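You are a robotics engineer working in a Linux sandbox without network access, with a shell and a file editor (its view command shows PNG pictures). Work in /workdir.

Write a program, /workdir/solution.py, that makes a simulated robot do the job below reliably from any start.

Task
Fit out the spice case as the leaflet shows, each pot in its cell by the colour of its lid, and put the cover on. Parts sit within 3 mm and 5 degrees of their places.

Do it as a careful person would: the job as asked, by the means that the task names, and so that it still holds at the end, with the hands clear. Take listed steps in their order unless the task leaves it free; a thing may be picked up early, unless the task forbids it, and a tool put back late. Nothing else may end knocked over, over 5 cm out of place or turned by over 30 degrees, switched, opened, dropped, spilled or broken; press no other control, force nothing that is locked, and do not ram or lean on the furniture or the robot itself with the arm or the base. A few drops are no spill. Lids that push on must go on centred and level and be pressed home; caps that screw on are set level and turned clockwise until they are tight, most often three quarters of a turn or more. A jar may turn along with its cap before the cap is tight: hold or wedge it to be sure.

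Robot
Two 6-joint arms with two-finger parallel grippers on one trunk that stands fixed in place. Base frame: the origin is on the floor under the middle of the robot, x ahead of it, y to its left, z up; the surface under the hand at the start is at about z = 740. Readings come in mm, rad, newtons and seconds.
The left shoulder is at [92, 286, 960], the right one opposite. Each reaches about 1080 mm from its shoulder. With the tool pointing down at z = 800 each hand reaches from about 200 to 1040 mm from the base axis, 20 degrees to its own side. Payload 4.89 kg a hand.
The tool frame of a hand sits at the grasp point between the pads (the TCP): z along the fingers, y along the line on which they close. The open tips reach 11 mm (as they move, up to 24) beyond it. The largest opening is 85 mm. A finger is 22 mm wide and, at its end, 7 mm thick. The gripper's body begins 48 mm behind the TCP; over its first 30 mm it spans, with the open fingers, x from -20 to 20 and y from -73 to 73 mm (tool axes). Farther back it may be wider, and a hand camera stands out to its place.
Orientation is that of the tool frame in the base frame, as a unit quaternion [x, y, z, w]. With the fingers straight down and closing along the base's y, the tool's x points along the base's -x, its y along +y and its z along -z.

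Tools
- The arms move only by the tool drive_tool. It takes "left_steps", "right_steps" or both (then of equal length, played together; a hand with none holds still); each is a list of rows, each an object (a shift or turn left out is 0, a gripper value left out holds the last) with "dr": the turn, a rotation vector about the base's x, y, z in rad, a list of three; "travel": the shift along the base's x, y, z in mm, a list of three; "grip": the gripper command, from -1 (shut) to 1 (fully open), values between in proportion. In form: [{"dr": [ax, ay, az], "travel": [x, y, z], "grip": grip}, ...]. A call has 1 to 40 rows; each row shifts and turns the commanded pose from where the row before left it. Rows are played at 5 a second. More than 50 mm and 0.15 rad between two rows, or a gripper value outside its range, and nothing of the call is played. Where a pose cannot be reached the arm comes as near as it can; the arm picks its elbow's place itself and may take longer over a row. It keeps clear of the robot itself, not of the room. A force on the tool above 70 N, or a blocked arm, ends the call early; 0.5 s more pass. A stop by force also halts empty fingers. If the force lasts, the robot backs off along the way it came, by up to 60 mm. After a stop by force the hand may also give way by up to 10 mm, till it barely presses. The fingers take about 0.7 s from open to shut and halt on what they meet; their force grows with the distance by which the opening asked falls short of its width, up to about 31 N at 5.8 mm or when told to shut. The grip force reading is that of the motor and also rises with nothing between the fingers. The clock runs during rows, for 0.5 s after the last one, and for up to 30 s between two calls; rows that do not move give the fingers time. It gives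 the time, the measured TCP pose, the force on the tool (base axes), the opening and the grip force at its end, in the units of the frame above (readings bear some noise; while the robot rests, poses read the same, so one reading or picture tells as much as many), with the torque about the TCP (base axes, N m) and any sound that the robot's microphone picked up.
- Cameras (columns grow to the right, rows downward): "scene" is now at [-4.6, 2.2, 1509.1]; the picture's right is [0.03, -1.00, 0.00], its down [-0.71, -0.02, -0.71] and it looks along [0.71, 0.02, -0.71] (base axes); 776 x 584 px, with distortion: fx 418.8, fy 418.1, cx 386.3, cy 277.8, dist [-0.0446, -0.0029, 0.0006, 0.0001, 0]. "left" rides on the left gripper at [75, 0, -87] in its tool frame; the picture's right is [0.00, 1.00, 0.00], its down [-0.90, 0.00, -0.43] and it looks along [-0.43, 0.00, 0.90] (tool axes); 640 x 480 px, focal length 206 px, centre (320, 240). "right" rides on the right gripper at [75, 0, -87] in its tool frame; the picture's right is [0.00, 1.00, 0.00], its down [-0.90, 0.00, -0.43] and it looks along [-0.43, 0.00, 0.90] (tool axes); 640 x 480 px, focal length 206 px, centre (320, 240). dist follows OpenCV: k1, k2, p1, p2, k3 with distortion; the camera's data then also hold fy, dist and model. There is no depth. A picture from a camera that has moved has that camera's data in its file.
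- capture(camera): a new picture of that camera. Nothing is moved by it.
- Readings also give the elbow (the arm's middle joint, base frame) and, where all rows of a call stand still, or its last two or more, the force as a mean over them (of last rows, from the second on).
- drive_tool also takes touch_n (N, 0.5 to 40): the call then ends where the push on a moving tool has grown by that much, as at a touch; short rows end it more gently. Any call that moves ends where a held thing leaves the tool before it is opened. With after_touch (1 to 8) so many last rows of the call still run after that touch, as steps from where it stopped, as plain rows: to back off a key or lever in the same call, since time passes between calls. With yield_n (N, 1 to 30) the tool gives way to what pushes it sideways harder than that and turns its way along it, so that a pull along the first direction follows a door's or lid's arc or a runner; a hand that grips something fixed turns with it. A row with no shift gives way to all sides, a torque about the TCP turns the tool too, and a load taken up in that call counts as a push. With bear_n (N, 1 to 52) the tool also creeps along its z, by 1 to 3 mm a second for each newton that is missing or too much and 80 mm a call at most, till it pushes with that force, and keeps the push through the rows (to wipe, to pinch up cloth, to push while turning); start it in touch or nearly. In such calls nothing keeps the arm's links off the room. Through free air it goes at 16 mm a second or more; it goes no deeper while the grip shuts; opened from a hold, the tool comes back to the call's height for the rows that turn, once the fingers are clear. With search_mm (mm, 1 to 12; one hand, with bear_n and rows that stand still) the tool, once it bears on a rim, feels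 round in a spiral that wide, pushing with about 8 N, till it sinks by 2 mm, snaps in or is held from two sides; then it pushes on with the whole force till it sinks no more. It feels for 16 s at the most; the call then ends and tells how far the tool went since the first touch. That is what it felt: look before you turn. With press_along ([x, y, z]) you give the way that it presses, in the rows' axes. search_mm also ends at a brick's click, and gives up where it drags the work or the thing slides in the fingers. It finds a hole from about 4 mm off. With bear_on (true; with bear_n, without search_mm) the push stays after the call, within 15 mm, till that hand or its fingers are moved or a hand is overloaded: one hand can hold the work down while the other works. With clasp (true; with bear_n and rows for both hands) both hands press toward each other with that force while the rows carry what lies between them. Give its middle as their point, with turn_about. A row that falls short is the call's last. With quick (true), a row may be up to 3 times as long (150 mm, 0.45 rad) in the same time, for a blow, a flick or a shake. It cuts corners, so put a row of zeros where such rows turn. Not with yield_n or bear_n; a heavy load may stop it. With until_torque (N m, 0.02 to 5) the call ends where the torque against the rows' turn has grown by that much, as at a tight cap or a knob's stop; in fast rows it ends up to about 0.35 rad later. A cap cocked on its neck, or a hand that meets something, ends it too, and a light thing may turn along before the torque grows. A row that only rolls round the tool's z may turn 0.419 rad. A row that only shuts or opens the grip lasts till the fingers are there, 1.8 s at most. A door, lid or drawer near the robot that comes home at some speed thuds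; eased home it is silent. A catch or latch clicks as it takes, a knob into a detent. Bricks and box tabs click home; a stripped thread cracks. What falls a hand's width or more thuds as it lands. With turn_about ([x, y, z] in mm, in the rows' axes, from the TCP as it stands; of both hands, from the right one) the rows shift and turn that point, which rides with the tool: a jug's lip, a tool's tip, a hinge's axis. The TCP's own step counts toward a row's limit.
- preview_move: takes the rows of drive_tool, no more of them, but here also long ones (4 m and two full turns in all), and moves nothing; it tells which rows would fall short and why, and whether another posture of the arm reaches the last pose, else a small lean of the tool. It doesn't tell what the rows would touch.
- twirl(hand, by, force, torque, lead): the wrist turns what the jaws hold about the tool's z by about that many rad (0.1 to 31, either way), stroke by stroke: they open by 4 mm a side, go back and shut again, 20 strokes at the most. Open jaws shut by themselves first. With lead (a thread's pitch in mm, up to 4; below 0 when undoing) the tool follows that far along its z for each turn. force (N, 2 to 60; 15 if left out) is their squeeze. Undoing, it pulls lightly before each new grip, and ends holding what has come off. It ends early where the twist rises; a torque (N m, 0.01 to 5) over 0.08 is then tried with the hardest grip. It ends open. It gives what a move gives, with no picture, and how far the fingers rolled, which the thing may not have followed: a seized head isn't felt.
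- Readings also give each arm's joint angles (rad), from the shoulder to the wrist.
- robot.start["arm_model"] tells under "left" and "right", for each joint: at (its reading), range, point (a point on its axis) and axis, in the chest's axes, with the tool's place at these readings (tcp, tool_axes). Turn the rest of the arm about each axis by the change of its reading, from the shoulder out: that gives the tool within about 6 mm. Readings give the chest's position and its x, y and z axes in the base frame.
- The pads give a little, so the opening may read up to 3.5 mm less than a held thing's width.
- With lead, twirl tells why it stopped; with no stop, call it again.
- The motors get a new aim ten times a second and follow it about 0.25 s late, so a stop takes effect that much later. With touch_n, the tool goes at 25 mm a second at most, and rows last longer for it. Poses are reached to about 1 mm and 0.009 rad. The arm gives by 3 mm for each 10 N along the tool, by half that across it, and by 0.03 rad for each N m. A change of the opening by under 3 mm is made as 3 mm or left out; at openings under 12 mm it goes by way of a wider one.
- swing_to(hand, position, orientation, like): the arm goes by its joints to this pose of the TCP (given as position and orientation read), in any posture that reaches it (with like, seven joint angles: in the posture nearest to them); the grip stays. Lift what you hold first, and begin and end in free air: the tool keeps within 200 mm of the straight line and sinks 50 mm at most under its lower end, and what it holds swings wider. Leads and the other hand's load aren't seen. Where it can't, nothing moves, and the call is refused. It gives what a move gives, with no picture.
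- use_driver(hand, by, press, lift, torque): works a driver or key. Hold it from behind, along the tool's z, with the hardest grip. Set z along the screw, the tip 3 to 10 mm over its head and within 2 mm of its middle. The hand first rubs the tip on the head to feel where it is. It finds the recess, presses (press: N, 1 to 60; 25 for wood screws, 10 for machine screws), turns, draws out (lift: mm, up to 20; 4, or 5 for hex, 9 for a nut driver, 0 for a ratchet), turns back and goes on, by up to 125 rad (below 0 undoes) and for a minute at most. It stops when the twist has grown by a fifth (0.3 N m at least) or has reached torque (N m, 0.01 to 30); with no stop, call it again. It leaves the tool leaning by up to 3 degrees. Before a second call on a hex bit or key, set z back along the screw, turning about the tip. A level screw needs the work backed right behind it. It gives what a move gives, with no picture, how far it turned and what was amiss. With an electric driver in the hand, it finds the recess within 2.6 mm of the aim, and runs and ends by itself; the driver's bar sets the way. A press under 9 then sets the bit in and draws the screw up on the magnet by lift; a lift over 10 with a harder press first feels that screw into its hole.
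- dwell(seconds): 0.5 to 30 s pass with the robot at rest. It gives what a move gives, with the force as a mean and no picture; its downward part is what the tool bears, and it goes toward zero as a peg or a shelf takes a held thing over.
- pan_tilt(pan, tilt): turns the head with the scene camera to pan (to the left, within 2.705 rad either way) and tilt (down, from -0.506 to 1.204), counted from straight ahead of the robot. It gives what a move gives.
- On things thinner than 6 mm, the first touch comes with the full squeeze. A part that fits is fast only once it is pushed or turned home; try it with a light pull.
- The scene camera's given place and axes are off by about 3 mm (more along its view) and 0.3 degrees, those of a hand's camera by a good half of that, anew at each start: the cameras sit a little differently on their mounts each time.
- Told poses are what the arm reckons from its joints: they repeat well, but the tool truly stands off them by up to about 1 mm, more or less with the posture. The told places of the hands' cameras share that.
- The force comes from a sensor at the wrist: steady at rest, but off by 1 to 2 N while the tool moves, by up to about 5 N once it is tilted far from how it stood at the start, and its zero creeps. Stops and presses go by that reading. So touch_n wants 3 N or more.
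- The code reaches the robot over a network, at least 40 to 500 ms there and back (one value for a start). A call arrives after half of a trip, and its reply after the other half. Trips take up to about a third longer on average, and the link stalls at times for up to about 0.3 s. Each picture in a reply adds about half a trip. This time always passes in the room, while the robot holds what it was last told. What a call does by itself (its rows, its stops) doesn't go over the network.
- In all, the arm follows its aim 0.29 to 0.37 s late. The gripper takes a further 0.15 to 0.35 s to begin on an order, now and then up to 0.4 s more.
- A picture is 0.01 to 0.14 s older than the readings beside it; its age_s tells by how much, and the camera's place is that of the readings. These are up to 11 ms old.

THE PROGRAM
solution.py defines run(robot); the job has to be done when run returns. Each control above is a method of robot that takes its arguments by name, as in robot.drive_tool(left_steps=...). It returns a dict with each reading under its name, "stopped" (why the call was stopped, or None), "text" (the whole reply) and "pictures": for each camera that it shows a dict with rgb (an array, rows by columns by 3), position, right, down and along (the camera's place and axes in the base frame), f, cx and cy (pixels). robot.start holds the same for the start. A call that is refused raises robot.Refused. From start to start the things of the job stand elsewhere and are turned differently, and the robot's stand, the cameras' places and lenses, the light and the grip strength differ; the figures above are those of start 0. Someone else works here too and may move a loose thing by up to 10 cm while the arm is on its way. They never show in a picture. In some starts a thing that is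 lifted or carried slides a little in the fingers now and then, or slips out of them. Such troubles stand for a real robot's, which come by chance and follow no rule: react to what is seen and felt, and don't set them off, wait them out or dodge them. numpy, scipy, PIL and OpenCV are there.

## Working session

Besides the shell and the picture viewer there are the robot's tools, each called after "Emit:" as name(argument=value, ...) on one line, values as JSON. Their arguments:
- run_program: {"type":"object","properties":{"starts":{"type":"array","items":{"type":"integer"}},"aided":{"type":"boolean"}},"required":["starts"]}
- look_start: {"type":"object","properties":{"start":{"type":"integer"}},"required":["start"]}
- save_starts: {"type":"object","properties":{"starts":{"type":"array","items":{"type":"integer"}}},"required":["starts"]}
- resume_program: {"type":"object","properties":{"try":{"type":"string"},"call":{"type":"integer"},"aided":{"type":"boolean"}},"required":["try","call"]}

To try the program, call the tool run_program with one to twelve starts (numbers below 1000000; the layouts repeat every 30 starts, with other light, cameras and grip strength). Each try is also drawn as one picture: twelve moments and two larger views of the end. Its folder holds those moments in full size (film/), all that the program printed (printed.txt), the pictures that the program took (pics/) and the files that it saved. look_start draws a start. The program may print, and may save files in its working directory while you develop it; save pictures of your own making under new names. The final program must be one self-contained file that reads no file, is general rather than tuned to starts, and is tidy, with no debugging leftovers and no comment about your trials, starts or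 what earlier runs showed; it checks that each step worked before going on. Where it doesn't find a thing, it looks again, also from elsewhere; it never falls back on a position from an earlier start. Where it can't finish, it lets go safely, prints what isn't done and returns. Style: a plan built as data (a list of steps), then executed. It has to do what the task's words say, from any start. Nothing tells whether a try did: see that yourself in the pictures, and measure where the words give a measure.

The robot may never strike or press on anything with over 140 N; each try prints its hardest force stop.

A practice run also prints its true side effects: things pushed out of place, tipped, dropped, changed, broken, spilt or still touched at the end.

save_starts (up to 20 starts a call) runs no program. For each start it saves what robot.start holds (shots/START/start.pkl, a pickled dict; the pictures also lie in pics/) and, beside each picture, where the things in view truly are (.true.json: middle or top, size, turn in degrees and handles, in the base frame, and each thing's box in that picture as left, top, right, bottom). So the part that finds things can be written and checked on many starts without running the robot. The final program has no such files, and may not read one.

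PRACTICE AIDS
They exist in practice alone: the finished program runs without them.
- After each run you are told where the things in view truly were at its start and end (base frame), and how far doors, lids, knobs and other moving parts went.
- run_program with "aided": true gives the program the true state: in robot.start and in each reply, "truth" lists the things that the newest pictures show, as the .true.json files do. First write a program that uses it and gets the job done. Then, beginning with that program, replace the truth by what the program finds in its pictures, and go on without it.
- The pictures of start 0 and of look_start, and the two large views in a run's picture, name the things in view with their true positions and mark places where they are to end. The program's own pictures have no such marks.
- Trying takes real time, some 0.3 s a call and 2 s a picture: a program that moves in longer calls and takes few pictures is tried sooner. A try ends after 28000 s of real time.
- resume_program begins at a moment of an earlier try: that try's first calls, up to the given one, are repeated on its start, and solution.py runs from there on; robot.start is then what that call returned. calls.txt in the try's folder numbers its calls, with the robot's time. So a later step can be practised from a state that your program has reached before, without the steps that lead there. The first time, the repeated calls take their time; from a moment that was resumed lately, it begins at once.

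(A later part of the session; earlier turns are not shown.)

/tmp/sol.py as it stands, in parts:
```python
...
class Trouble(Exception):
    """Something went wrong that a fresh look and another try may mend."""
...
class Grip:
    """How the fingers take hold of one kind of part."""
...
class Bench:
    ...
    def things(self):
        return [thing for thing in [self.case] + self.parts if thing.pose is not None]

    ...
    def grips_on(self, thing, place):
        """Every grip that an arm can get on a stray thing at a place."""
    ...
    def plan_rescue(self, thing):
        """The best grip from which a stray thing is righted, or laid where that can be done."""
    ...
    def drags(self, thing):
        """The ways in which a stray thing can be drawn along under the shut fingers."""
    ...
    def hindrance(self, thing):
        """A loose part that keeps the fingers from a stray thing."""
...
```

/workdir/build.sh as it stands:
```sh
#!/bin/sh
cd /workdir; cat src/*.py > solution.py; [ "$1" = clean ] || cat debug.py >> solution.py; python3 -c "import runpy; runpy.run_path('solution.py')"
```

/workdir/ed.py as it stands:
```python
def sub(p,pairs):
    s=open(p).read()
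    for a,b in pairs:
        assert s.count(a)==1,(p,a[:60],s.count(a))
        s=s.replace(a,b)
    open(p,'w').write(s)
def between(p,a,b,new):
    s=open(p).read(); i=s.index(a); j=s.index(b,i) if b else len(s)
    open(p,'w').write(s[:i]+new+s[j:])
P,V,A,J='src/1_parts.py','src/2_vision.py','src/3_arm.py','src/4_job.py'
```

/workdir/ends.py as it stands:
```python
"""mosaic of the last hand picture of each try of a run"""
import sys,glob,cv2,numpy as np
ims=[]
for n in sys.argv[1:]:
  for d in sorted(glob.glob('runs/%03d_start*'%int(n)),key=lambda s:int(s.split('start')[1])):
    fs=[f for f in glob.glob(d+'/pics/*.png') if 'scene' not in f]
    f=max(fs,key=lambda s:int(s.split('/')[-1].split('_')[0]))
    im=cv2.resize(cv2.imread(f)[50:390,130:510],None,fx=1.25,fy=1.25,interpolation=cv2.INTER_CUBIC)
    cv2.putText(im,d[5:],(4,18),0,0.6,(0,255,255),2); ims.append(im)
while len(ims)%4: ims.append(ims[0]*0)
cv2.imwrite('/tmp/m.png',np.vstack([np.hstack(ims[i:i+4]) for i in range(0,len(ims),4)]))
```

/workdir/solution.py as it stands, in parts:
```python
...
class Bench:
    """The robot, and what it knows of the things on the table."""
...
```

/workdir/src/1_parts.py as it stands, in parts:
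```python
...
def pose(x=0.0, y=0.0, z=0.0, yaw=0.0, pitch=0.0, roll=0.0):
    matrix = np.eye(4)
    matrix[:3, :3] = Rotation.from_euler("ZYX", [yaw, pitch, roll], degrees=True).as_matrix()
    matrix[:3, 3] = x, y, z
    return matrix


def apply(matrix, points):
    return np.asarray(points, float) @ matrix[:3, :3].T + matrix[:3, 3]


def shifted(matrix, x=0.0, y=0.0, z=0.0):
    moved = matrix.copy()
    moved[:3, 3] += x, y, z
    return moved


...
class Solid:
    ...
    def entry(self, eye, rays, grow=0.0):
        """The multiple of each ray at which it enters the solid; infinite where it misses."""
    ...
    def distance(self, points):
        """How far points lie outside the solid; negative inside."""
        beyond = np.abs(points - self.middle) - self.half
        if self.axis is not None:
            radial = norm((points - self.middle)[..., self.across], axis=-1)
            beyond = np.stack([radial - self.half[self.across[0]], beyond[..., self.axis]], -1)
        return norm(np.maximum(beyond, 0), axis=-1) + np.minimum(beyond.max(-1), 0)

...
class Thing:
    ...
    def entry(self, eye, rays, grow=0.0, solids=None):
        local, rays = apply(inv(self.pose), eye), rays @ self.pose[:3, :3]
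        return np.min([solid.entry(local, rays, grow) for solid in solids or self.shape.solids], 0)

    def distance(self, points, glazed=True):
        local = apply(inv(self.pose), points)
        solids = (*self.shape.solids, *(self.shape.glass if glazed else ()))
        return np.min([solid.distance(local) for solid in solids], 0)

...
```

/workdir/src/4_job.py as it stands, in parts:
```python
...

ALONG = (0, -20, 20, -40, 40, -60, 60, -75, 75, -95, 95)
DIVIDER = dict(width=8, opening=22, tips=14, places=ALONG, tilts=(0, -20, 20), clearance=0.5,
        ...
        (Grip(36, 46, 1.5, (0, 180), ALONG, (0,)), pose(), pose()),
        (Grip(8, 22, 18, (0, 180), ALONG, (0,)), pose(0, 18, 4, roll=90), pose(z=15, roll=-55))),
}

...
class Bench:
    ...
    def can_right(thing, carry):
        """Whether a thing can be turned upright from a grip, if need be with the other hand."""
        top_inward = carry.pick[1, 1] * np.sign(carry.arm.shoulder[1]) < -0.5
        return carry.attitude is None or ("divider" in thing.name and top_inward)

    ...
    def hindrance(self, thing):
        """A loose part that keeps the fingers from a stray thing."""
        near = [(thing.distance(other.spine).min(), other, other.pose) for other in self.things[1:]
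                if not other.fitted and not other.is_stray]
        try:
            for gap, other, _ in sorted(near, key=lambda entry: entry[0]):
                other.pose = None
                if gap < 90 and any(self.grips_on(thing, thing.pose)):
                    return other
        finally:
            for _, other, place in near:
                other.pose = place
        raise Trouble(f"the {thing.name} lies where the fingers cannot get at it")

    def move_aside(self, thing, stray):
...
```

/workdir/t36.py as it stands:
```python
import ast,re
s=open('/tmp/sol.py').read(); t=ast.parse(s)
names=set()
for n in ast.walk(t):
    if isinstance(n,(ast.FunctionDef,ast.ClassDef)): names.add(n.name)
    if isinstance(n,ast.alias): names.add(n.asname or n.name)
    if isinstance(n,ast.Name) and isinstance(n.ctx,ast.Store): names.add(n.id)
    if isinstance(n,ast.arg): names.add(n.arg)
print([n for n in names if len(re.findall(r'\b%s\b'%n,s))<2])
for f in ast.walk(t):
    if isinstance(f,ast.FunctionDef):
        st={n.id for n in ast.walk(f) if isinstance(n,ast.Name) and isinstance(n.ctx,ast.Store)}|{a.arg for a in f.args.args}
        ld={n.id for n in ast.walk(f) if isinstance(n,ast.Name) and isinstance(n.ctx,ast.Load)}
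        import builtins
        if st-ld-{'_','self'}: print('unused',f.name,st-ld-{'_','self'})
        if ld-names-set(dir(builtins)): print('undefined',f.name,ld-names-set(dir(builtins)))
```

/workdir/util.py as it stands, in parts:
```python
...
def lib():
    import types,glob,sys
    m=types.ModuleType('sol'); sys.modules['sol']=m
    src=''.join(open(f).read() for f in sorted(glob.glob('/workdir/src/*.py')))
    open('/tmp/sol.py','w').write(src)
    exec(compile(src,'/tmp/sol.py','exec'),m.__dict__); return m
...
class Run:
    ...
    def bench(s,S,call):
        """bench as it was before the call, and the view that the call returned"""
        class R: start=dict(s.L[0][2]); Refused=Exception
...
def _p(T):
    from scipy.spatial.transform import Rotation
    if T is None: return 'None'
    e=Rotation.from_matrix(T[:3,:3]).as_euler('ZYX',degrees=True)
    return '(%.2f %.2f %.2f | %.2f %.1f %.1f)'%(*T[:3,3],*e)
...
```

View /tmp/m.png

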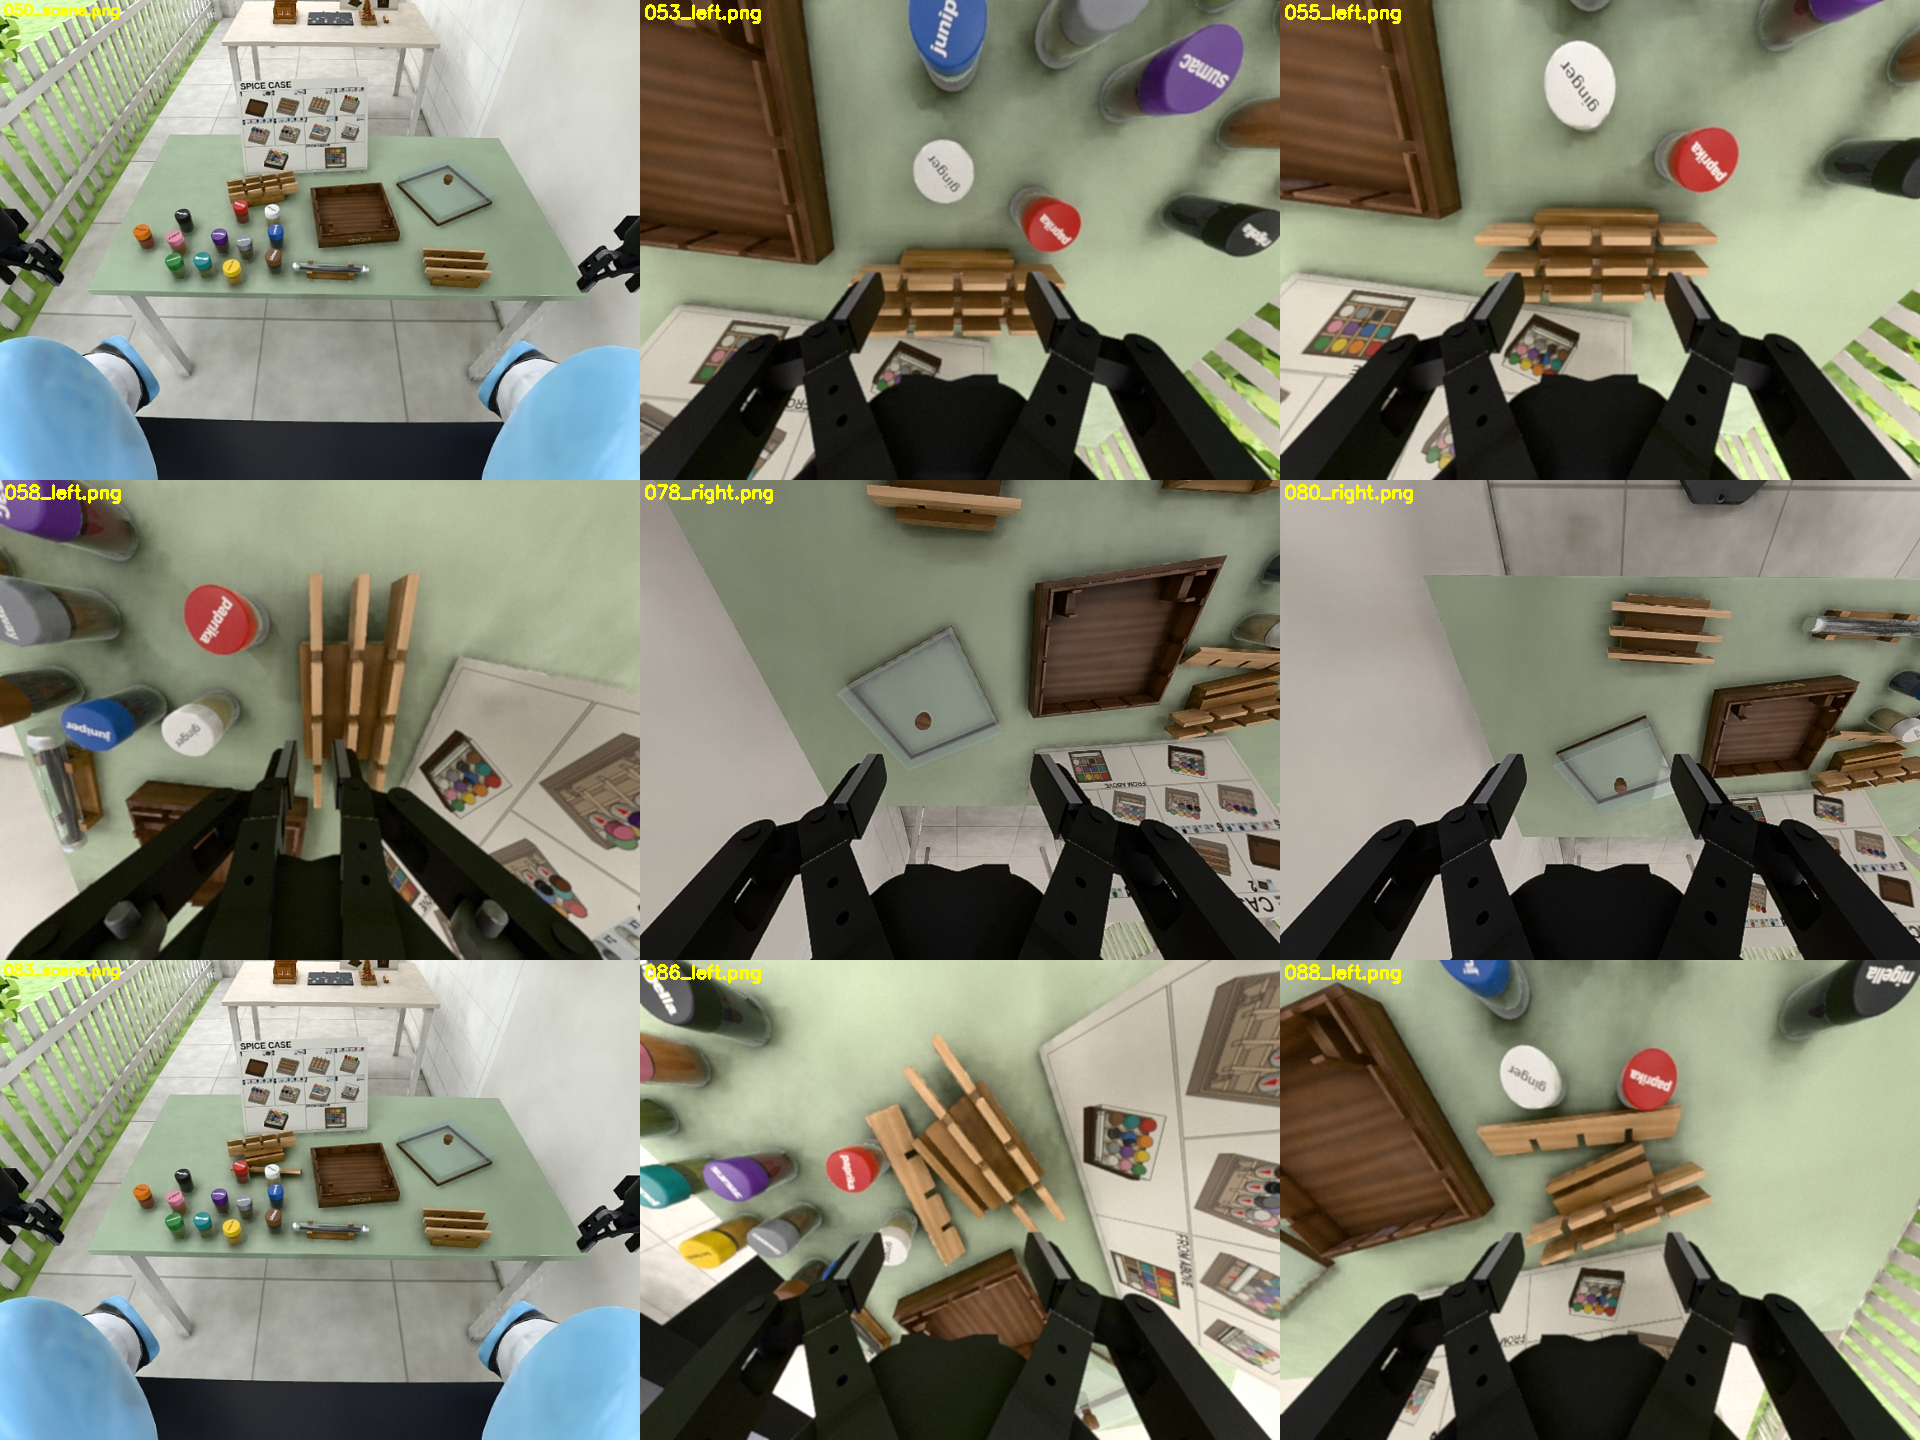

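```bash
cd /workdir && sed -n 60,120p util.py; sed -n 44,70p runs/044_start56/calls.txt; ./build.sh; cat >> solution.py <<'E'

_co=Bench.carry_out
def _co2(s,step):
    try: _co(s,step)
    except Trouble as e: raise RuntimeError(str(e))
Bench.carry_out=_co2
E
```

```text
    for a,(m,h,g,aim,*fg) in zip(b.arms,st['arms']): a.first_grip=fg[0] if fg else g; a.mount[:]=m; a.held=None if h is None else ts[h]; a.grip=g; a.aim=aim
    for t,f in zip(ts[1:],st.get('stray',[0]*21)[1:]): t.shape=b.shapes[t.name].stray if f else b.shapes[t.name]
    for t,l in zip(ts,st.get('last',[])): t.last_seen=l
    b.table=S.table_top(*(st['table'] or ((830,0),300,800,0))); b.head_mount[:]=st['head']
class Run:
    def __init__(s,n):
        import glob
        n,_,st=str(n).partition(':'); s.dir=glob.glob('/workdir/runs/%03d_start%s'%(int(n),st or '*'))[0]; s.L=pickle.load(open(s.dir+'/calls.pkl','rb'))
        files=[f for f in sorted(glob.glob(s.dir+'/pics/*.png'),key=lambda f:int(f.split('/')[-1].split('_')[0])) if '/000_' not in f]
        s.pic=dict(zip([i for i,e in enumerate(s.L) if i and e[2]['pictures']],files))
    def replay(s,b,call):
        for a in b.arms: a.camera_poses=[]
        for e in s.L[1:call]:
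            b.arms[0].readings.update(e[2])
            for a in b.arms:
                a.hand=a.read_hand(); p=e[2]['pictures'].get(a.side)
                if p:
                    M=np.eye(4);M[:3]=np.array([p[k] for k in('right','down','along','position')]).T; a.note_camera(M)
    def bench(s,S,call):
        """bench as it was before the call, and the view that the call returned"""
        class R: start=dict(s.L[0][2]); Refused=Exception
        P=S.build_plan(); P=P if len(s.L[call][3]["things"])>20 else [P[i] for i in (0,6,16,18,19)]; b=S.Bench(R,P); put_state(S,b,s.L[call][3])
        s.replay(b,call)
        for i,a in enumerate(b.arms):
            if a.held and len(s.L[call][3]['arms'][i])<5:
                k=call
                while s.L[k][3]['arms'][i][1] is not None: k-=1
                a.first_grip=s.L[k+1][3]['arms'][i][2]
        if call not in s.pic: return b,None,None
        cam=s.L[call][1]['camera']; arm={'left':b.arms[0],'right':b.arms[1],'scene':None}[cam]
        R.capture=lambda camera: {'pictures':{camera:loadpic(s.pic[call])}}
        return b,arm,b.look(arm)

def _p(T):
    from scipy.spatial.transform import Rotation
    if T is None: return 'None'
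    e=Rotation.from_matrix(T[:3,:3]).as_euler('ZYX',degrees=True)
    return '(%.2f %.2f %.2f | %.2f %.1f %.1f)'%(*T[:3,3],*e)
np.set_printoptions(precision=2,suppress=True,linewidth=200)
44 116.2 s drive_tool
45 119.0 s drive_tool
46 120.7 s drive_tool
47 123.3 s drive_tool
48 127.5 s drive_tool
49 131.1 s drive_tool
50 131.3 s capture
51 134.0 s drive_tool
52 134.3 s capture
53 136.8 s drive_tool
54 137.1 s capture
55 139.7 s drive_tool
56 143.0 s drive_tool
57 143.3 s capture
58 145.9 s drive_tool
59 146.2 s capture
60 148.7 s drive_tool
61 148.9 s capture
62 151.6 s drive_tool
63 151.8 s capture
64 177.3 s drive_tool
65 177.6 s capture
66 182.3 s drive_tool
67 182.5 s capture
68 187.2 s drive_tool
69 187.4 s capture
70 201.8 s drive_tool
```

Emit:
resume_program(try="044_start56", call=48, aided=true)

```text
start 56: the program crashed; ended at 251 s after 41 calls; force stops 0; side effects: none; picture: runs/045_start56/film.png
truly, at the start (base frame, mm): spice case middle [741.0, -95.0, 766.0], turned -82.0 degrees; long divider middle [806.0, 175.0, 776.0], turned -74.0 degrees; long divider middle [837.0, 183.0, 776.0], turned -74.0 degrees; long divider middle [868.0, 192.0, 776.0], turned -74.0 degrees; short divider middle [510.0, -345.0, 776.0], turned -93.0 degrees; short divider middle [541.0, -347.0, 776.0], turned -93.0 degrees; short divider middle [573.0, -349.0, 776.0], turned -93.0 degrees; paprika pot middle [722.0, 231.0, 773.0], turned -117.0 degrees; saffron pot middle [621.0, 484.0, 773.0], turned 79.0 degrees; turmeric pot middle [506.0, 217.0, 773.0], turned 170.0 degrees; cardamom pot middle [523.0, 365.0, 773.0], turned 116.0 degrees; fennel pot middle [527.0, 295.0, 773.0], turned -94.0 degrees; juniper pot middle [627.0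, 120.0, 773.0], turned 175.0 degrees; sumac pot middle [609.0, 269.0, 773.0], turned -94.0 degrees; mace pot middle [600.0, 386.0, 773.0], turned 137.0 degrees; clove pot middle [541.0, 117.0, 773.0], turned -19.0 degrees
truly, at the end (base frame, mm): spice case middle [741.0, -95.0, 766.0], turned -82.0 degrees; long divider middle [756.0, 164.0, 753.0], turned -92.0 degrees; long divider middle [837.0, 183.0, 776.0], turned -74.0 degrees; long divider middle [868.0, 192.0, 776.0], turned -74.0 degrees; short divider middle [510.0, -345.0, 776.0], turned -93.0 degrees; short divider middle [541.0, -347.0, 776.0], turned -93.0 degrees; short divider middle [573.0, -349.0, 776.0], turned -93.0 degrees; paprika pot middle [721.0, 231.0, 773.0], turned -116.0 degrees; saffron pot middle [621.0, 484.0, 773.0], turned 79.0 degrees; turmeric pot middle [506.0, 217.0, 773.0], turned 170.0 degrees; cardamom pot middle [523.0, 365.0, 773.0], turned 116.0 degrees; fennel pot middle [527.0, 295.0, 773.0], turned -94.0 degrees; juniper pot middle [627.0, 120.0, 773.0], turned 175.0 degrees; sumac pot middle [609.0, 269.0, 773.0], turned -94.0 degrees; mace pot middle [600.0, 386.0, 773.0], turned 137.0 degrees; clove pot middle [541.0, 117.0, 773.0], turned -19.0 degrees
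                                                                                                                                                                                                                                                                                                                                                                                                                                                                                                                                                                                                                                                                                                                                                                                                                                                                                                                                                                                                                                                                       
Traceback (most recent call last):
  File "solution.py", line 2282, in _co2
    try: _co(s,step)
         ~~~^^^^^^^^
  File "solution.py", line 2190, in w
    try: r=f(*a,**k)
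           ~^^^^^^^^
  File "solution.py", line 2100, in carry_out
    self.recover(thing)
    ~~~~~~~~~~~~^^^^^^^
  File "solution.py", line 2082, in recover
    return self.move_aside(self.hindrance(stray), stray)
                           ~~~~~~~~~~~~~~^^^^^^^
  File "solution.py", line 2039, in hindrance
    raise Trouble(f"the {thing.name} lies where the fingers cannot get at it")
<run_path>.Trouble: the long divider lies where the fingers cannot get at it

During handling of the above exception, another exception occurred:

Traceback (most recent call last):
  File "solution.py", line 2273, in run
    try: _run(_Rec(robot))
         ~~~~^^^^^^^^^^^^^
  File "solution.py", line 2138, in run
    undone = list(dropwhile(bench.see_through, plan))
  File "solution.py", line 2128, in see_through
    self.carry_out(step)
    ~~~~~~~~~~~~~~^^^^^^
  File "solution.py", line 2283, in _co2
    except Trouble as e: raise RuntimeError(str(e))
                         ^^^^^^^^^^^^^^^^^^^^^^^^^^
RuntimeError: the long divider lies where the fingers cannot get at it
```

```bash
cd /workdir && cut -c1-200 runs/045_start56/printed.txt | head -50; cat > t57.py <<'E'
import util,numpy as np
from util import _p
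from itertools import product
S=util.lib(); R=util.Run('45:56'); n=len(R.L)-1
b,_,_=R.bench(S,n)
print([(i,e[0],e[1].get('camera')) for i,e in enumerate(R.L) if e[0]=='capture'])
print([t for t in R.L[n][2]['truth'] if 'long' in t['name']])
E
python3 t57.py
```

```text
[c9 p5 t148] slots -0.354 yaw 97 sup 0.99
[c9 p5 t148] slots 0.417 yaw -172 sup 0.74
[c9 p5 t148] slots 0.468 yaw -83 sup 0.99
[c9 p5 t148] slots -0.404 yaw 8 sup 0.76
[c20 p10 t180] case (740.17 -94.89 739.38 | -82.47 -0.0 -0.0) table (823.11 -35.58 740.00 | 89.73 0.0 0.0) [650.8  368.97] mounts [array([ 2.61, -0.56, -5.46, -2.8 ,  2.4 ,  1.08]), array([ 0.96, -1.2
[c35 p17 t205]   case change (0.93 -0.24 0.12 | -0.13 0.0 -0.0) sup 0.95 True
[c35 p17 t205] strays long divider [823. -36.] 0.33 (740.46 164.99 762.58 | -92.68 -0.7 -122.1) [0.27, 0.22, 0.15, 0.14]
[c41 p20 t250] STRAYS long divider [754. 164.] 0.37 (740.16 164.51 762.76 | -92.46 0.0 -122.6) [0.36, 0.36, 0.28, 0.28]
[c41 p20 t250] survey cpu 42.5
[c41 p20 t250]      long divider (867.92 191.46 758.11 | 106.12 0.0 -0.0) []
[c41 p20 t250]      long divider (837.49 182.59 758.02 | 106.06 -0.0 -0.0) []
[c41 p20 t250]     FALLEN long divider (753.17 163.96 749.70 | -92.46 0.0 -32.6) None
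[c41 p20 t250]      short divider (540.61 -347.88 756.82 | 86.39 -0.0 -0.0) [0.52, 0.51, 0.46, 0.33, 0.33, 0.32, 0.29, 0.24, 0.24, 0.16, 0.14, 0.1, 0.1, 0.08]
[c41 p20 t250]      short divider (572.51 -349.09 756.97 | 86.36 0.0 -0.0) [0.52, 0.51, 0.46, 0.33, 0.33, 0.32, 0.29, 0.24, 0.24, 0.16, 0.14, 0.1, 0.1, 0.08]
[c41 p20 t250]      short divider (508.52 -346.29 756.69 | 86.16 0.0 -0.0) [0.52, 0.51, 0.46, 0.33, 0.33, 0.32, 0.29, 0.24, 0.24, 0.16, 0.14, 0.1, 0.1, 0.08]
[c41 p20 t250]      red pot (721.22 230.24 739.46 | -0.00 -0.0 0.0) [0.3]
[c41 p20 t250]      orange pot (620.73 483.80 739.97 | 0.00 0.0 0.0) [0.53]
[c41 p20 t250]      yellow pot (505.70 217.87 739.64 | -0.00 -0.0 0.0) [0.48]
[c41 p20 t250]      green pot (522.87 365.57 739.76 | 0.00 -0.0 -0.0) [0.47]
[c41 p20 t250]      teal pot (526.88 295.17 739.77 | -0.00 -0.0 0.0) [0.43]
[c41 p20 t250]      blue pot (626.86 120.17 739.41 | 0.00 -0.0 -0.0) [0.48]
[c41 p20 t250]      purple pot (608.71 268.27 739.74 | -0.00 0.0 0.0) [0.47]
[c41 p20 t250]      pink pot (599.63 386.11 740.44 | -0.00 -0.0 0.0) [0.58]
[c41 p20 t250]      brown pot (541.48 117.34 739.24 | -0.00 -0.0 0.0) [0.41, 0.18]
[c41 p20 t250]      black pot (683.25 387.75 739.58 | -0.00 -0.0 0.0) [0.25]
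[c41 p20 t250]      grey pot (588.69 199.04 740.17 | -0.00 -0.0 0.0) [0.22, 0.13]
[c41 p20 t250]      white pot (705.69 136.63 739.73 | -0.00 -0.0 0.0) [0.6]
[c41 p20 t250]      tube (532.63 -26.94 751.21 | 87.90 0.0 -0.0) [0.41, 0.2]
[c41 p20 t250]      cover (848.83 -397.67 739.42 | 117.33 0.0 -0.0) [0.36]
[c41 p20 t250] STEP long divider (0.00 47.50 8.00 | 0.00 0.0 0.0)
[c41 p20 t250]   ! carry_out the long divider lies where the fingers cannot get at it sup 0.07
[c41 p20 t250] END real 138 cpu 49
                                                                                                                                                                                                        
Traceback (most recent call last):
  File "solution.py", line 2282, in _co2
    try: _co(s,step)
         ~~~^^^^^^^^
  File "solution.py", line 2190, in w
    try: r=f(*a,**k)
           ~^^^^^^^^
  File "solution.py", line 2100, in carry_out
    self.recover(thing)
    ~~~~~~~~~~~~^^^^^^^
  File "solution.py", line 2082, in recover
    return self.move_aside(self.hindrance(stray), stray)
                           ~~~~~~~~~~~~~~^^^^^^^
  File "solution.py", line 2039, in hindrance
    raise Trouble(f"the {thing.name} lies where the fingers cannot get at it")
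<run_path>.Trouble: the long divider lies where the fingers cannot get at it

[(1, 'capture', 'scene'), (3, 'capture', 'right'), (5, 'capture', 'right'), (7, 'capture', 'right'), (9, 'capture', 'right'), (12, 'capture', 'left'), (14, 'capture', 'left'), (16, 'capture', 'left'), (18, 'capture', 'left'), (20, 'capture', 'scene'), (22, 'capture', 'left'), (24, 'capture', 'left'), (26, 'capture', 'left'), (29, 'capture', 'right'), (31, 'capture', 'right'), (33, 'capture', 'right'), (35, 'capture', 'scene'), (37, 'capture', 'left'), (39, 'capture', 'left'), (41, 'capture', 'left')]
[{'name': 'long divider', 'centre': [756.0, 164.0, 753.0], 'size': [211.0, 8.0, 36.0], 'yaw': -92.0, 'tilt': 122, 'foot_top_z': [740.0, 766.0]}, {'name': 'long divider', 'centre': [837.0, 183.0, 776.0], 'size': [211.0, 8.0, 36.0], 'yaw': -74.0, 'tilt': 0, 'foot_top_z': [758.0, 794.0]}, {'name': 'long divider', 'centre': [868.0, 192.0, 776.0], 'size': [211.0, 8.0, 36.0], 'yaw': -74.0, 'tilt': 0, 'foot_top_z': [758.0, 794.0]}]
```

```bash
cd /workdir && cat > t57.py <<'E'
import util,numpy as np,sys
from util import _p
from itertools import product
S=util.lib(); R=util.Run('45:56'); n=len(R.L)-1
ov=[R.bench(S,i)[2] for i in (22,24,26,29,31,33,35)]
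b,_,_=R.bench(S,n); b.overview=ov
t=[p for p in b.parts if p.pose is None][0]; t.shape=b.shapes[t.name].stray; t.pose=S.pose(753.17,163.96,749.7,-92.46,0,-32.6)
c=b.plan_rescue(t); print('rescue',c and (c.arm.side,_p(c.pick),_p(t.pose@c.pick),c.cost,_p(c.spot)))
print('drags',[(a.side,s) for a,h,s in b.drags(t)])
try: print('hindrance',b.hindrance(t).name)
except S.Trouble as e: print(e)
if len(sys.argv)>1: sys.exit()
for p in b.parts: p.pose=None
b.case.pose=S.pose(800,-500,740); b.seen_through=lambda p:1
def lowest(t):
    g=[]
    for s in t.shape.solids:
        if s.axis is None: P=s.middle+np.array(list(product((-1,1),repeat=3)))*s.half
        else:
            a=np.linspace(0,6.3,60); P=np.zeros((120,3)); P[:,s.axis]=np.repeat([-1,1],60); P[:,s.across[0]]=np.tile(np.cos(a),2); P[:,s.across[1]]=np.tile(np.sin(a),2); P=s.middle+P*s.half
        g.append(S.apply(t.pose,P)[:,2].min())
    return min(g)
def cover(name,atts):
    t=[p for p in b.parts if p.name==name][0]; t.shape=b.shapes[name].stray
    for pitch,roll in atts:
        r=''
        for x,yaw in product((560,800),(0,90,180,270)):
            t.pose=S.pose(x,160,740,yaw,pitch,roll); t.pose=S.shifted(t.pose,z=740-lowest(t))
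            r+='.' if any(b.grips_on(t,t.pose)) else 'X'
        if 'X' in r: print(name,pitch,roll,r)
    t.pose=None
cover('long divider',list(product((0,8),range(-90,91,6))))
cover('red pot',list(product(range(-90,91,10),[0])))
cover('tube',list(product(range(0,31,6),[0])))
cover('cover',list(product((0,12,24),(0,12,24))))
E
python3 t57.py
```

```text
rescue None
drags [('left', array([ -1.07, -24.98,  -0.  ])), ('left', array([ 1.07, 24.98,  0.  ]))]
the long divider lies where the fingers cannot get at it
long divider 0 -54 .....X..
long divider 0 -48 .....X..
long divider 0 -42 .....X..
long divider 0 -36 XXXXXXXX
long divider 0 -30 XXXXXXXX
long divider 0 -24 XXXXXXXX
long divider 0 -18 XXXXXXXX
long divider 0 18 XXXXXXXX
long divider 0 24 XXXXXXXX
long divider 0 30 XXXXXXXX
long divider 0 36 XXXXXXXX
long divider 0 42 XXXXXXXX
long divider 0 48 .......X
long divider 8 -54 .....X..
long divider 8 -36 .......X
long divider 8 36 .....X..
red pot 80 0 ....X...
red pot 90 0 ....X...
cover 0 24 .....X..
cover 12 24 .....X..
cover 24 0 ....X...
cover 24 12 ....X...
cover 24 24 ....X...
```

```bash
cd /workdir && grep -h "picked True 3[0-9]" runs/*/printed.txt | awk '{print $6}' | sort | uniq -c | head -20; PYTHONPATH=. python3 - <<'E'
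from ed import *
sub(J,[('''ALONG = (0, -20,''','''def leaning(roll):
    """The pose of a flat divider that is rolled up on one edge."""
    rolled = pose(roll=roll)
    return pose(z=np.abs(rolled[2, 1:3]) @ (18, 4)) @ rolled @ pose(z=-4)


ALONG = (0, -20,'''),
('''pose(0, 18, 4, roll=90), pose(z=15, roll=-55))),
''','''pose(0, 18, 4, roll=90), pose(z=15, roll=-55)),
        *((Grip(34.5, 46, 2, (0, 180), ALONG, (0,)), inv(attitude), attitude)
          for attitude in map(leaning, (-34, -20, 20, 34)))),
'''),
('''np.sign(carry.arm.shoulder[1]) < -0.5''','''np.sign(carry.arm.shoulder[1]) < -0.99'''),
('''        """A loose part that keeps the fingers from a stray thing."""
        near = [(thing.distance(other.spine).min(), other, other.pose) for other in self.things[1:]
                if not other.fitted and not other.is_stray]
        try:
            for gap, other, _ in sorted(near, key=lambda entry: entry[0]):
                other.pose = None
                if gap < 90 and any(self.grips_on(thing, thing.pose)):
                    return other
        finally:
            for _, other, place in near:
                other.pose = place
        raise Trouble(f"the {thing.name} lies where the fingers cannot get at it")
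''','''        """A loose part that keeps the fingers from a stray thing; failing that, its neighbour."""
        def gap(other):
            return thing.distance(other.spine).min()

        near = [(other, other.pose) for other in sorted(self.things[1:], key=gap)
                if gap(other) < 90 and not other.fitted and not other.is_stray]
        if not near:
            raise Trouble(f"the {thing.name} lies where the fingers cannot get at it")
        try:
            for other, _ in near:
                other.pose = None
                if any(self.grips_on(thing, thing.pose)):
                    return other
        finally:
            for other, place in near:
                other.pose = place
        return near[0][0]
''')])
E
python3 t57.py
```

```text
      3 35.5
      1 35.8
      1 35.9
     16 36.0
      1 36.5
rescue ('right', '(75.00 -6.51 13.65 | 180.00 0.0 -34.0)', '(751.82 88.95 764.70 | 87.54 0.0 -1.4)', np.float64(-16.349760911826746), '(589.35 -143.58 750.07 | 90.00 0.0 -34.0)')
drags [('left', array([ -1.07, -24.98,  -0.  ])), ('left', array([ 1.07, 24.98,  0.  ]))]
hindrance red pot
long divider 0 -54 .....X..
long divider 0 -48 .....X..
long divider 0 48 .......X
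red pot 80 0 ....X...
red pot 90 0 ....X...
cover 0 24 .....X..
cover 12 24 .....X..
cover 24 0 ....X...
cover 24 12 ....X...
cover 24 24 ....X...
```

```bash
cd /workdir && ./build.sh; cat >> solution.py <<'E'

_st2=Bench.see_through
Bench.see_through=lambda s,step: sum(p.fitted for p in s.parts)<1 and _st2(s,step)
E
```

```text
(no output)
```

Emit:
resume_program(try="044_start56", call=48, aided=true)

```text
start 56: the program ran to its end; ended at 713 s after 201 calls; force stops 0; side effects: none; picture: runs/046_start56/film.png
truly, at the start (base frame, mm): spice case middle [741.0, -95.0, 766.0], turned -82.0 degrees; long divider middle [806.0, 175.0, 776.0], turned -74.0 degrees; long divider middle [837.0, 183.0, 776.0], turned -74.0 degrees; long divider middle [868.0, 192.0, 776.0], turned -74.0 degrees; short divider middle [510.0, -345.0, 776.0], turned -93.0 degrees; short divider middle [541.0, -347.0, 776.0], turned -93.0 degrees; short divider middle [573.0, -349.0, 776.0], turned -93.0 degrees; paprika pot middle [722.0, 231.0, 773.0], turned -117.0 degrees; saffron pot middle [621.0, 484.0, 773.0], turned 79.0 degrees; turmeric pot middle [506.0, 217.0, 773.0], turned 170.0 degrees; cardamom pot middle [523.0, 365.0, 773.0], turned 116.0 degrees; fennel pot middle [527.0, 295.0, 773.0], turned -94.0 degrees; juniper pot middle [627.0, 120.0, 773.0], turned 175.0 degrees; sumac pot middle [609.0, 269.0, 773.0], turned -94.0 degrees; mace pot middle [600.0, 386.0, 773.0], turned 137.0 degrees; clove pot middle [541.0, 117.0, 773.0], turned -19.0 degrees
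truly, at the end (base frame, mm): spice case middle [744.0, -93.0, 766.0], turned -82.0 degrees; long divider middle [791.0, -87.0, 766.0], turned -82.0 degrees; long divider middle [837.0, 183.0, 776.0], turned -74.0 degrees; long divider middle [868.0, 192.0, 776.0], turned -74.0 degrees; short divider middle [510.0, -345.0, 776.0], turned -93.0 degrees; short divider middle [541.0, -347.0, 776.0], turned -93.0 degrees; short divider middle [573.0, -349.0, 776.0], turned -93.0 degrees; paprika pot middle [721.0, 231.0, 773.0], turned -116.0 degrees; saffron pot middle [621.0, 484.0, 773.0], turned 79.0 degrees; turmeric pot middle [506.0, 217.0, 773.0], turned 170.0 degrees; cardamom pot middle [523.0, 365.0, 773.0], turned 116.0 degrees; fennel pot middle [527.0, 295.0, 773.0], turned -94.0 degrees; juniper pot middle [627.0, 120.0, 773.0], turned 175.0 degrees; sumac pot middle [609.0, 269.0, 773.0], turned -94.0 degrees; mace pot middle [600.0, 386.0, 773.0], turned 137.0 degrees; clove pot middle [541.0, 117.0, 773.0], turned -19.0 degrees
```

```bash
cd /workdir && cut -c1-180 runs/046_start56/printed.txt | sed -n '/STEP/,$p' | head -60; python3 ends.py 44
```

```text
[c41 p20 t250] STEP long divider (0.00 47.50 8.00 | 0.00 0.0 0.0)
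[c41 p20 t250]   pick right cost -16.2 (75.00 -6.51 13.65 | 180.00 0.0 -34.0) 0.0 0.0
[c44 p21 t267]   confirm long divider (753.50 164.20 750.02 | -92.75 0.2 -32.0) moved (-0.11 0.10 0.46 | -0.16 0.3 0.1) []
[c49 p21 t279]   ! pick_up the fingers did not get hold of it sup 0.95
[c53 p22 t290]       TRUTH long divider [756. 165. 758.] -93.0 tilt 180
[c57 p24 t299] STRAYS long divider [754. 164.] 0.36 (756.31 164.21 776.35 | 87.15 -0.1 -176.5) [0.36, 0.36, 0.34, 0.33]
[c57 p24 t299]   pick left cost -5.4 (20.00 -24.00 4.00 | 180.00 0.0 -90.0) 0.0 0.0
[c59 p25 t314]   confirm long divider (759.24 164.47 758.32 | 87.04 0.1 -86.6) moved (0.38 -0.17 0.01 | 0.18 0.1 -0.0) []
[c62 p25 t321]   picked True 8.0 41.0
[c63 p25 t323]   set down (605.00 -203.00 755.00 | 105.00 0.0 -55.0)
[c71 p26 t348]       TRUTH long divider [ 610. -200.  744.] -75.0 tilt 90
[c75 p28 t358] STRAYS long divider [ 606. -202.] 0.67 (627.15 -195.74 742.98 | 104.23 0.0 -88.5) [0.66, 0.66, 0.45, 0.45]
[c75 p28 t358]   pick left cost -14.4 (20.00 0.00 24.38 | 180.00 0.0 0.0) 0.0 0.0
[c78 p29 t375]   confirm long divider (609.71 -199.88 740.39 | 104.49 -0.0 0.2) moved (0.27 -0.08 0.39 | 0.26 -0.0 0.2) []
[c81 p29 t382]   picked True 36.0 41.0
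[c82 p29 t384] TEXT ['stopped in row 5 (left hand): the held thing left the tool; the commanded pose is now the measured one']
[c82 p29 t384]   ! carry_out the long divider slipped out of the fingers sup 0.92
Trouble with the long divider: the long divider slipped out of the fingers.
[c99 p36 t415]   case change (-0.85 2.96 -0.02 | 0.69 0.0 -0.0) sup 0.96 True
[c105 p39 t447] STRAYS long divider [ 609. -200.] 0.66 (626.46 -194.14 743.40 | 104.43 -0.0 -88.6) [0.65, 0.65, 0.45, 0.45]
[c105 p39 t447] survey cpu 25.9
[c105 p39 t447]      long divider (867.87 191.78 758.55 | 106.20 -0.0 -0.0) [0.39]
[c105 p39 t447]      long divider (837.20 183.29 758.57 | 106.06 -0.0 -0.0) [0.39]
[c105 p39 t447]     FALLEN long divider (609.04 -198.63 740.00 | 104.43 0.0 0.0) None
[c105 p39 t447]      short divider (540.59 -347.54 757.05 | 86.24 0.0 -0.0) [0.5, 0.21]
[c105 p39 t447]      short divider (572.65 -348.76 757.04 | 86.25 0.0 -0.0) [0.5, 0.21]
[c105 p39 t447]      short divider (508.31 -345.64 757.14 | 86.02 0.0 -0.0) [0.5, 0.21]
[c105 p39 t447]      red pot (720.73 230.49 739.77 | 0.00 -0.0 -0.0) [0.34]
[c105 p39 t447]      orange pot (620.43 483.81 739.92 | 0.00 0.0 0.0) [0.53]
[c105 p39 t447]      yellow pot (505.70 217.83 740.01 | -0.00 -0.0 0.0) [0.43]
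[c105 p39 t447]      green pot (522.57 365.35 739.95 | 0.00 -0.0 -0.0) [0.47]
[c105 p39 t447]      teal pot (526.68 295.21 740.11 | -0.00 -0.0 0.0) [0.41]
[c105 p39 t447]      blue pot (626.73 120.34 739.65 | 0.00 -0.0 -0.0) [0.49]
[c105 p39 t447]      purple pot (608.56 268.36 739.84 | 0.00 -0.0 0.0) [0.47]
[c105 p39 t447]      pink pot (599.40 386.14 740.36 | -0.00 0.0 0.0) [0.58]
[c105 p39 t447]      brown pot (541.30 117.28 739.66 | -0.00 -0.0 0.0) [0.39]
[c105 p39 t447]      black pot (682.99 387.89 739.73 | -0.00 -0.0 0.0) [0.26]
[c105 p39 t447]      grey pot (588.66 198.98 740.39 | -0.00 -0.0 -0.0) [0.23]
[c105 p39 t447]      white pot (705.05 137.01 740.36 | 0.00 -0.0 -0.0) [0.52]
[c105 p39 t447]      tube (532.76 -26.82 751.23 | 87.94 -0.0 -0.0) [0.41, 0.14]
[c105 p39 t447]      cover (849.04 -397.49 739.55 | 117.24 0.0 -0.0) [0.36]
[c105 p39 t447] STEP long divider (0.00 47.50 8.00 | 0.00 0.0 0.0)
[c105 p39 t447]   pick left cost -15.6 (0.00 0.00 24.38 | 180.00 0.0 0.0) 0.0 0.0
[c108 p40 t465]   confirm long divider (609.08 -198.06 740.37 | 104.66 -0.2 0.2) moved (0.53 -0.18 0.37 | 0.23 -0.2 0.2) []
[c111 p40 t473]   picked True 36.0 40.7
[c112 p40 t475] TEXT ['stopped in row 7 (left hand): the held thing left the tool; the commanded pose is now the measured one']
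[c112 p40 t475]   ! carry_out the long divider slipped out of the fingers sup 0.90
Trouble with the long divider: the long divider slipped out of the fingers.
[c129 p47 t505]   case change (-0.06 0.61 -0.11 | 0.06 0.0 -0.0) sup 0.93 True
[c135 p50 t538] STRAYS long divider [ 609. -198.] 0.66 (628.45 -193.48 742.95 | 104.82 0.1 -88.7) [0.65, 0.64, 0.45, 0.45]
[c135 p50 t538] survey cpu 25.6
[c135 p50 t538]      long divider (867.65 191.77 758.80 | 106.34 0.0 -0.0) [0.37]
[c135 p50 t538]      long divider (837.43 183.22 758.49 | 106.25 0.0 -0.0) [0.37]
[c135 p50 t538]     FALLEN long divider (611.06 -198.09 740.00 | 104.82 0.0 0.0) None
[c135 p50 t538]      short divider (541.28 -347.05 756.65 | 86.48 0.0 -0.0) [0.46, 0.14]
[c135 p50 t538]      short divider (573.25 -348.53 756.88 | 86.37 0.0 -0.0) [0.46, 0.14]
[c135 p50 t538]      short divider (509.14 -346.28 756.51 | 86.43 -0.0 -0.0) [0.46, 0.14]
[c135 p50 t538]      red pot (721.38 230.71 739.54 | 0.00 -0.0 -0.0) [0.36]
[c135 p50 t538]      orange pot (620.68 484.14 739.68 | 0.00 -0.0 -0.0) [0.52]
[c135 p50 t538]      yellow pot (505.64 218.02 739.90 | -0.00 -0.0 0.0) [0.51]
```

View /tmp/m.png

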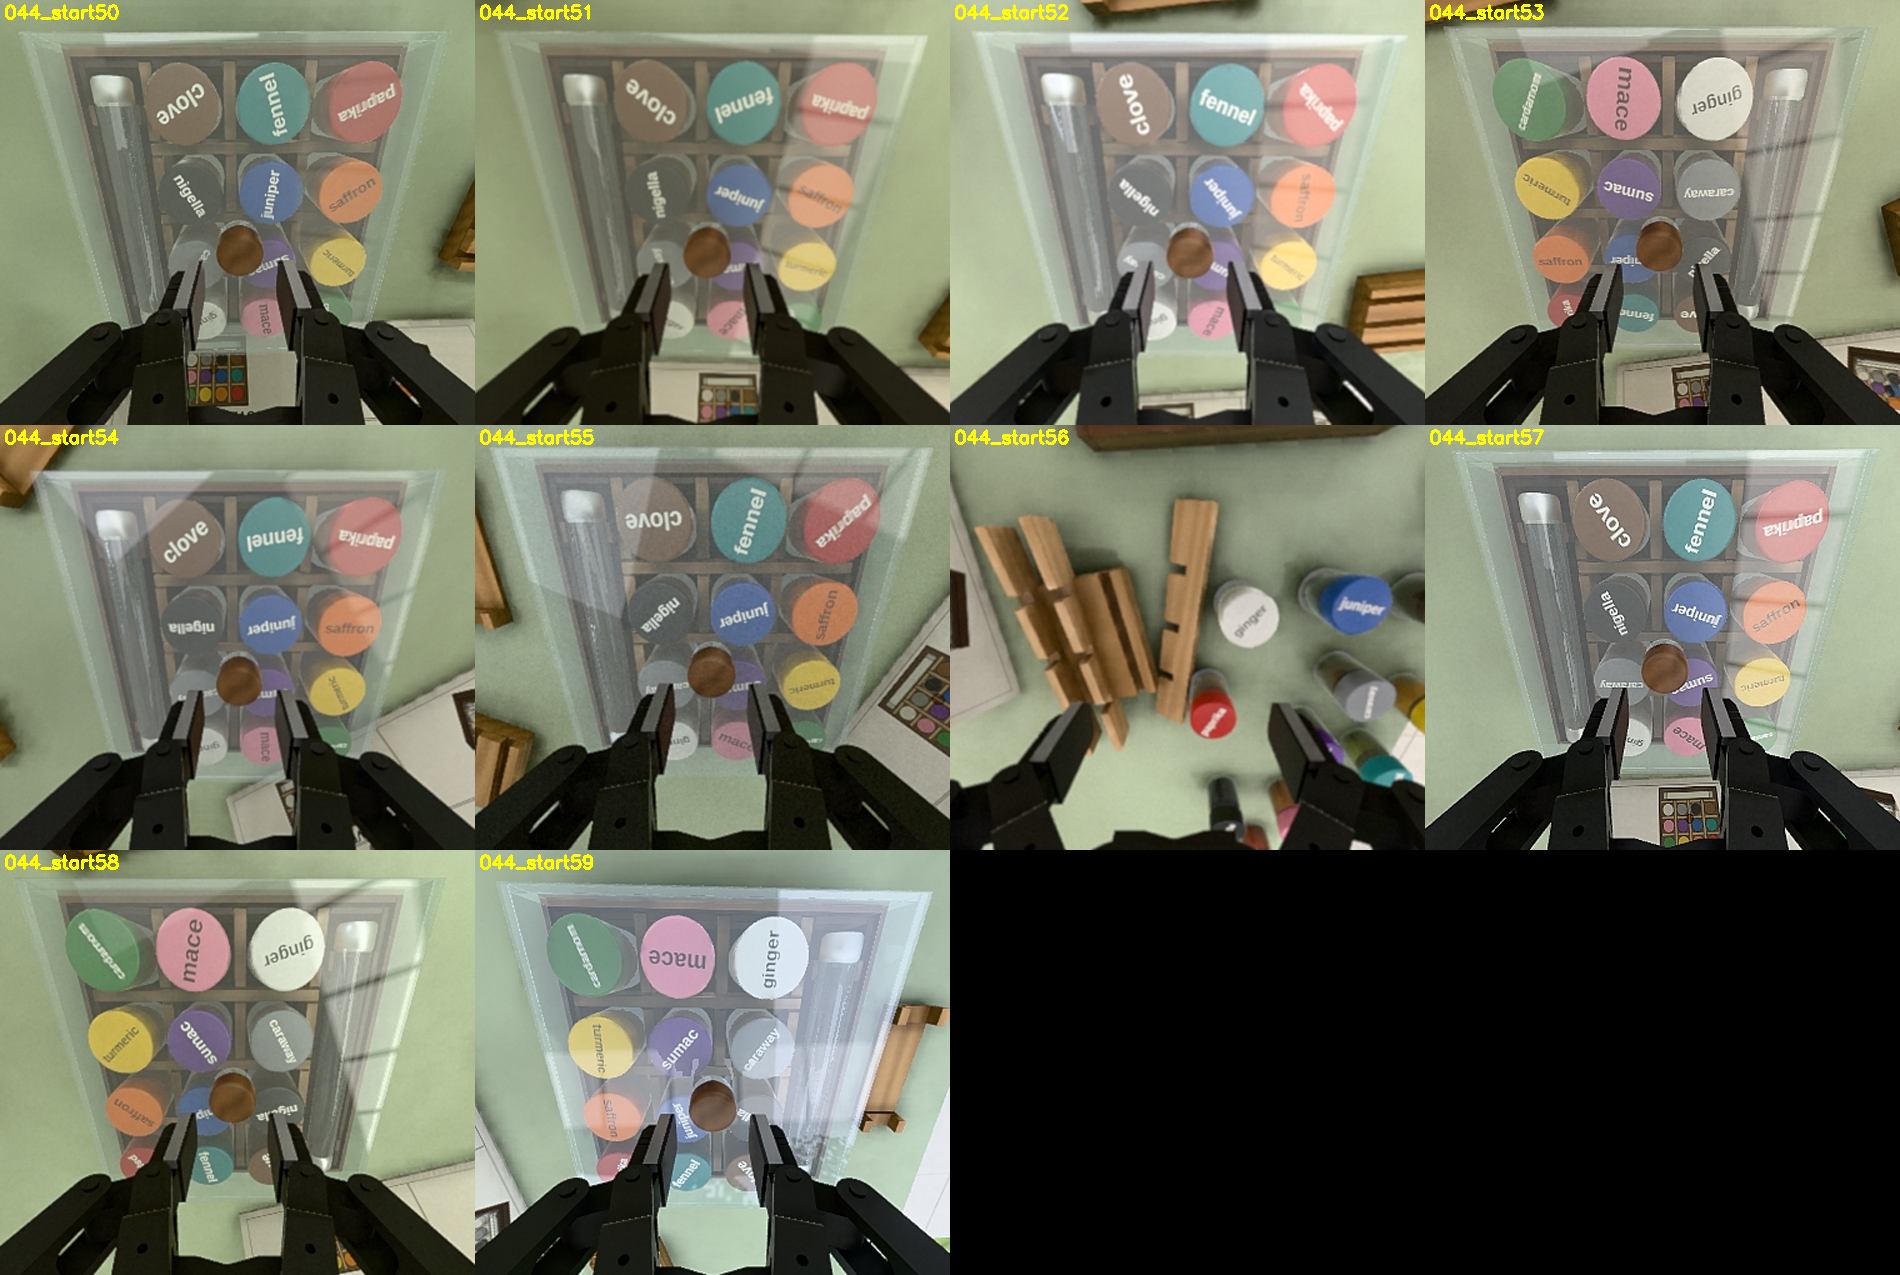

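```bash
cd /workdir && grep -nE '.{101,}' src/*.py; python3 -c "import util; util.lib()"; python3 t36.py; ./build.sh clean; cp solution.py clean_v3.py; tail -5 solution.py
```

```text
[]
undefined run {'trouble'}
undefined order {'refusal'}
undefined see_through {'trouble'}
        print(f"The hands are not clear: {trouble}.")
    if undone:
        print("Not done:", ", ".join(step.part for step in undone))
    else:
        print("The case is fitted out and covered.")
```

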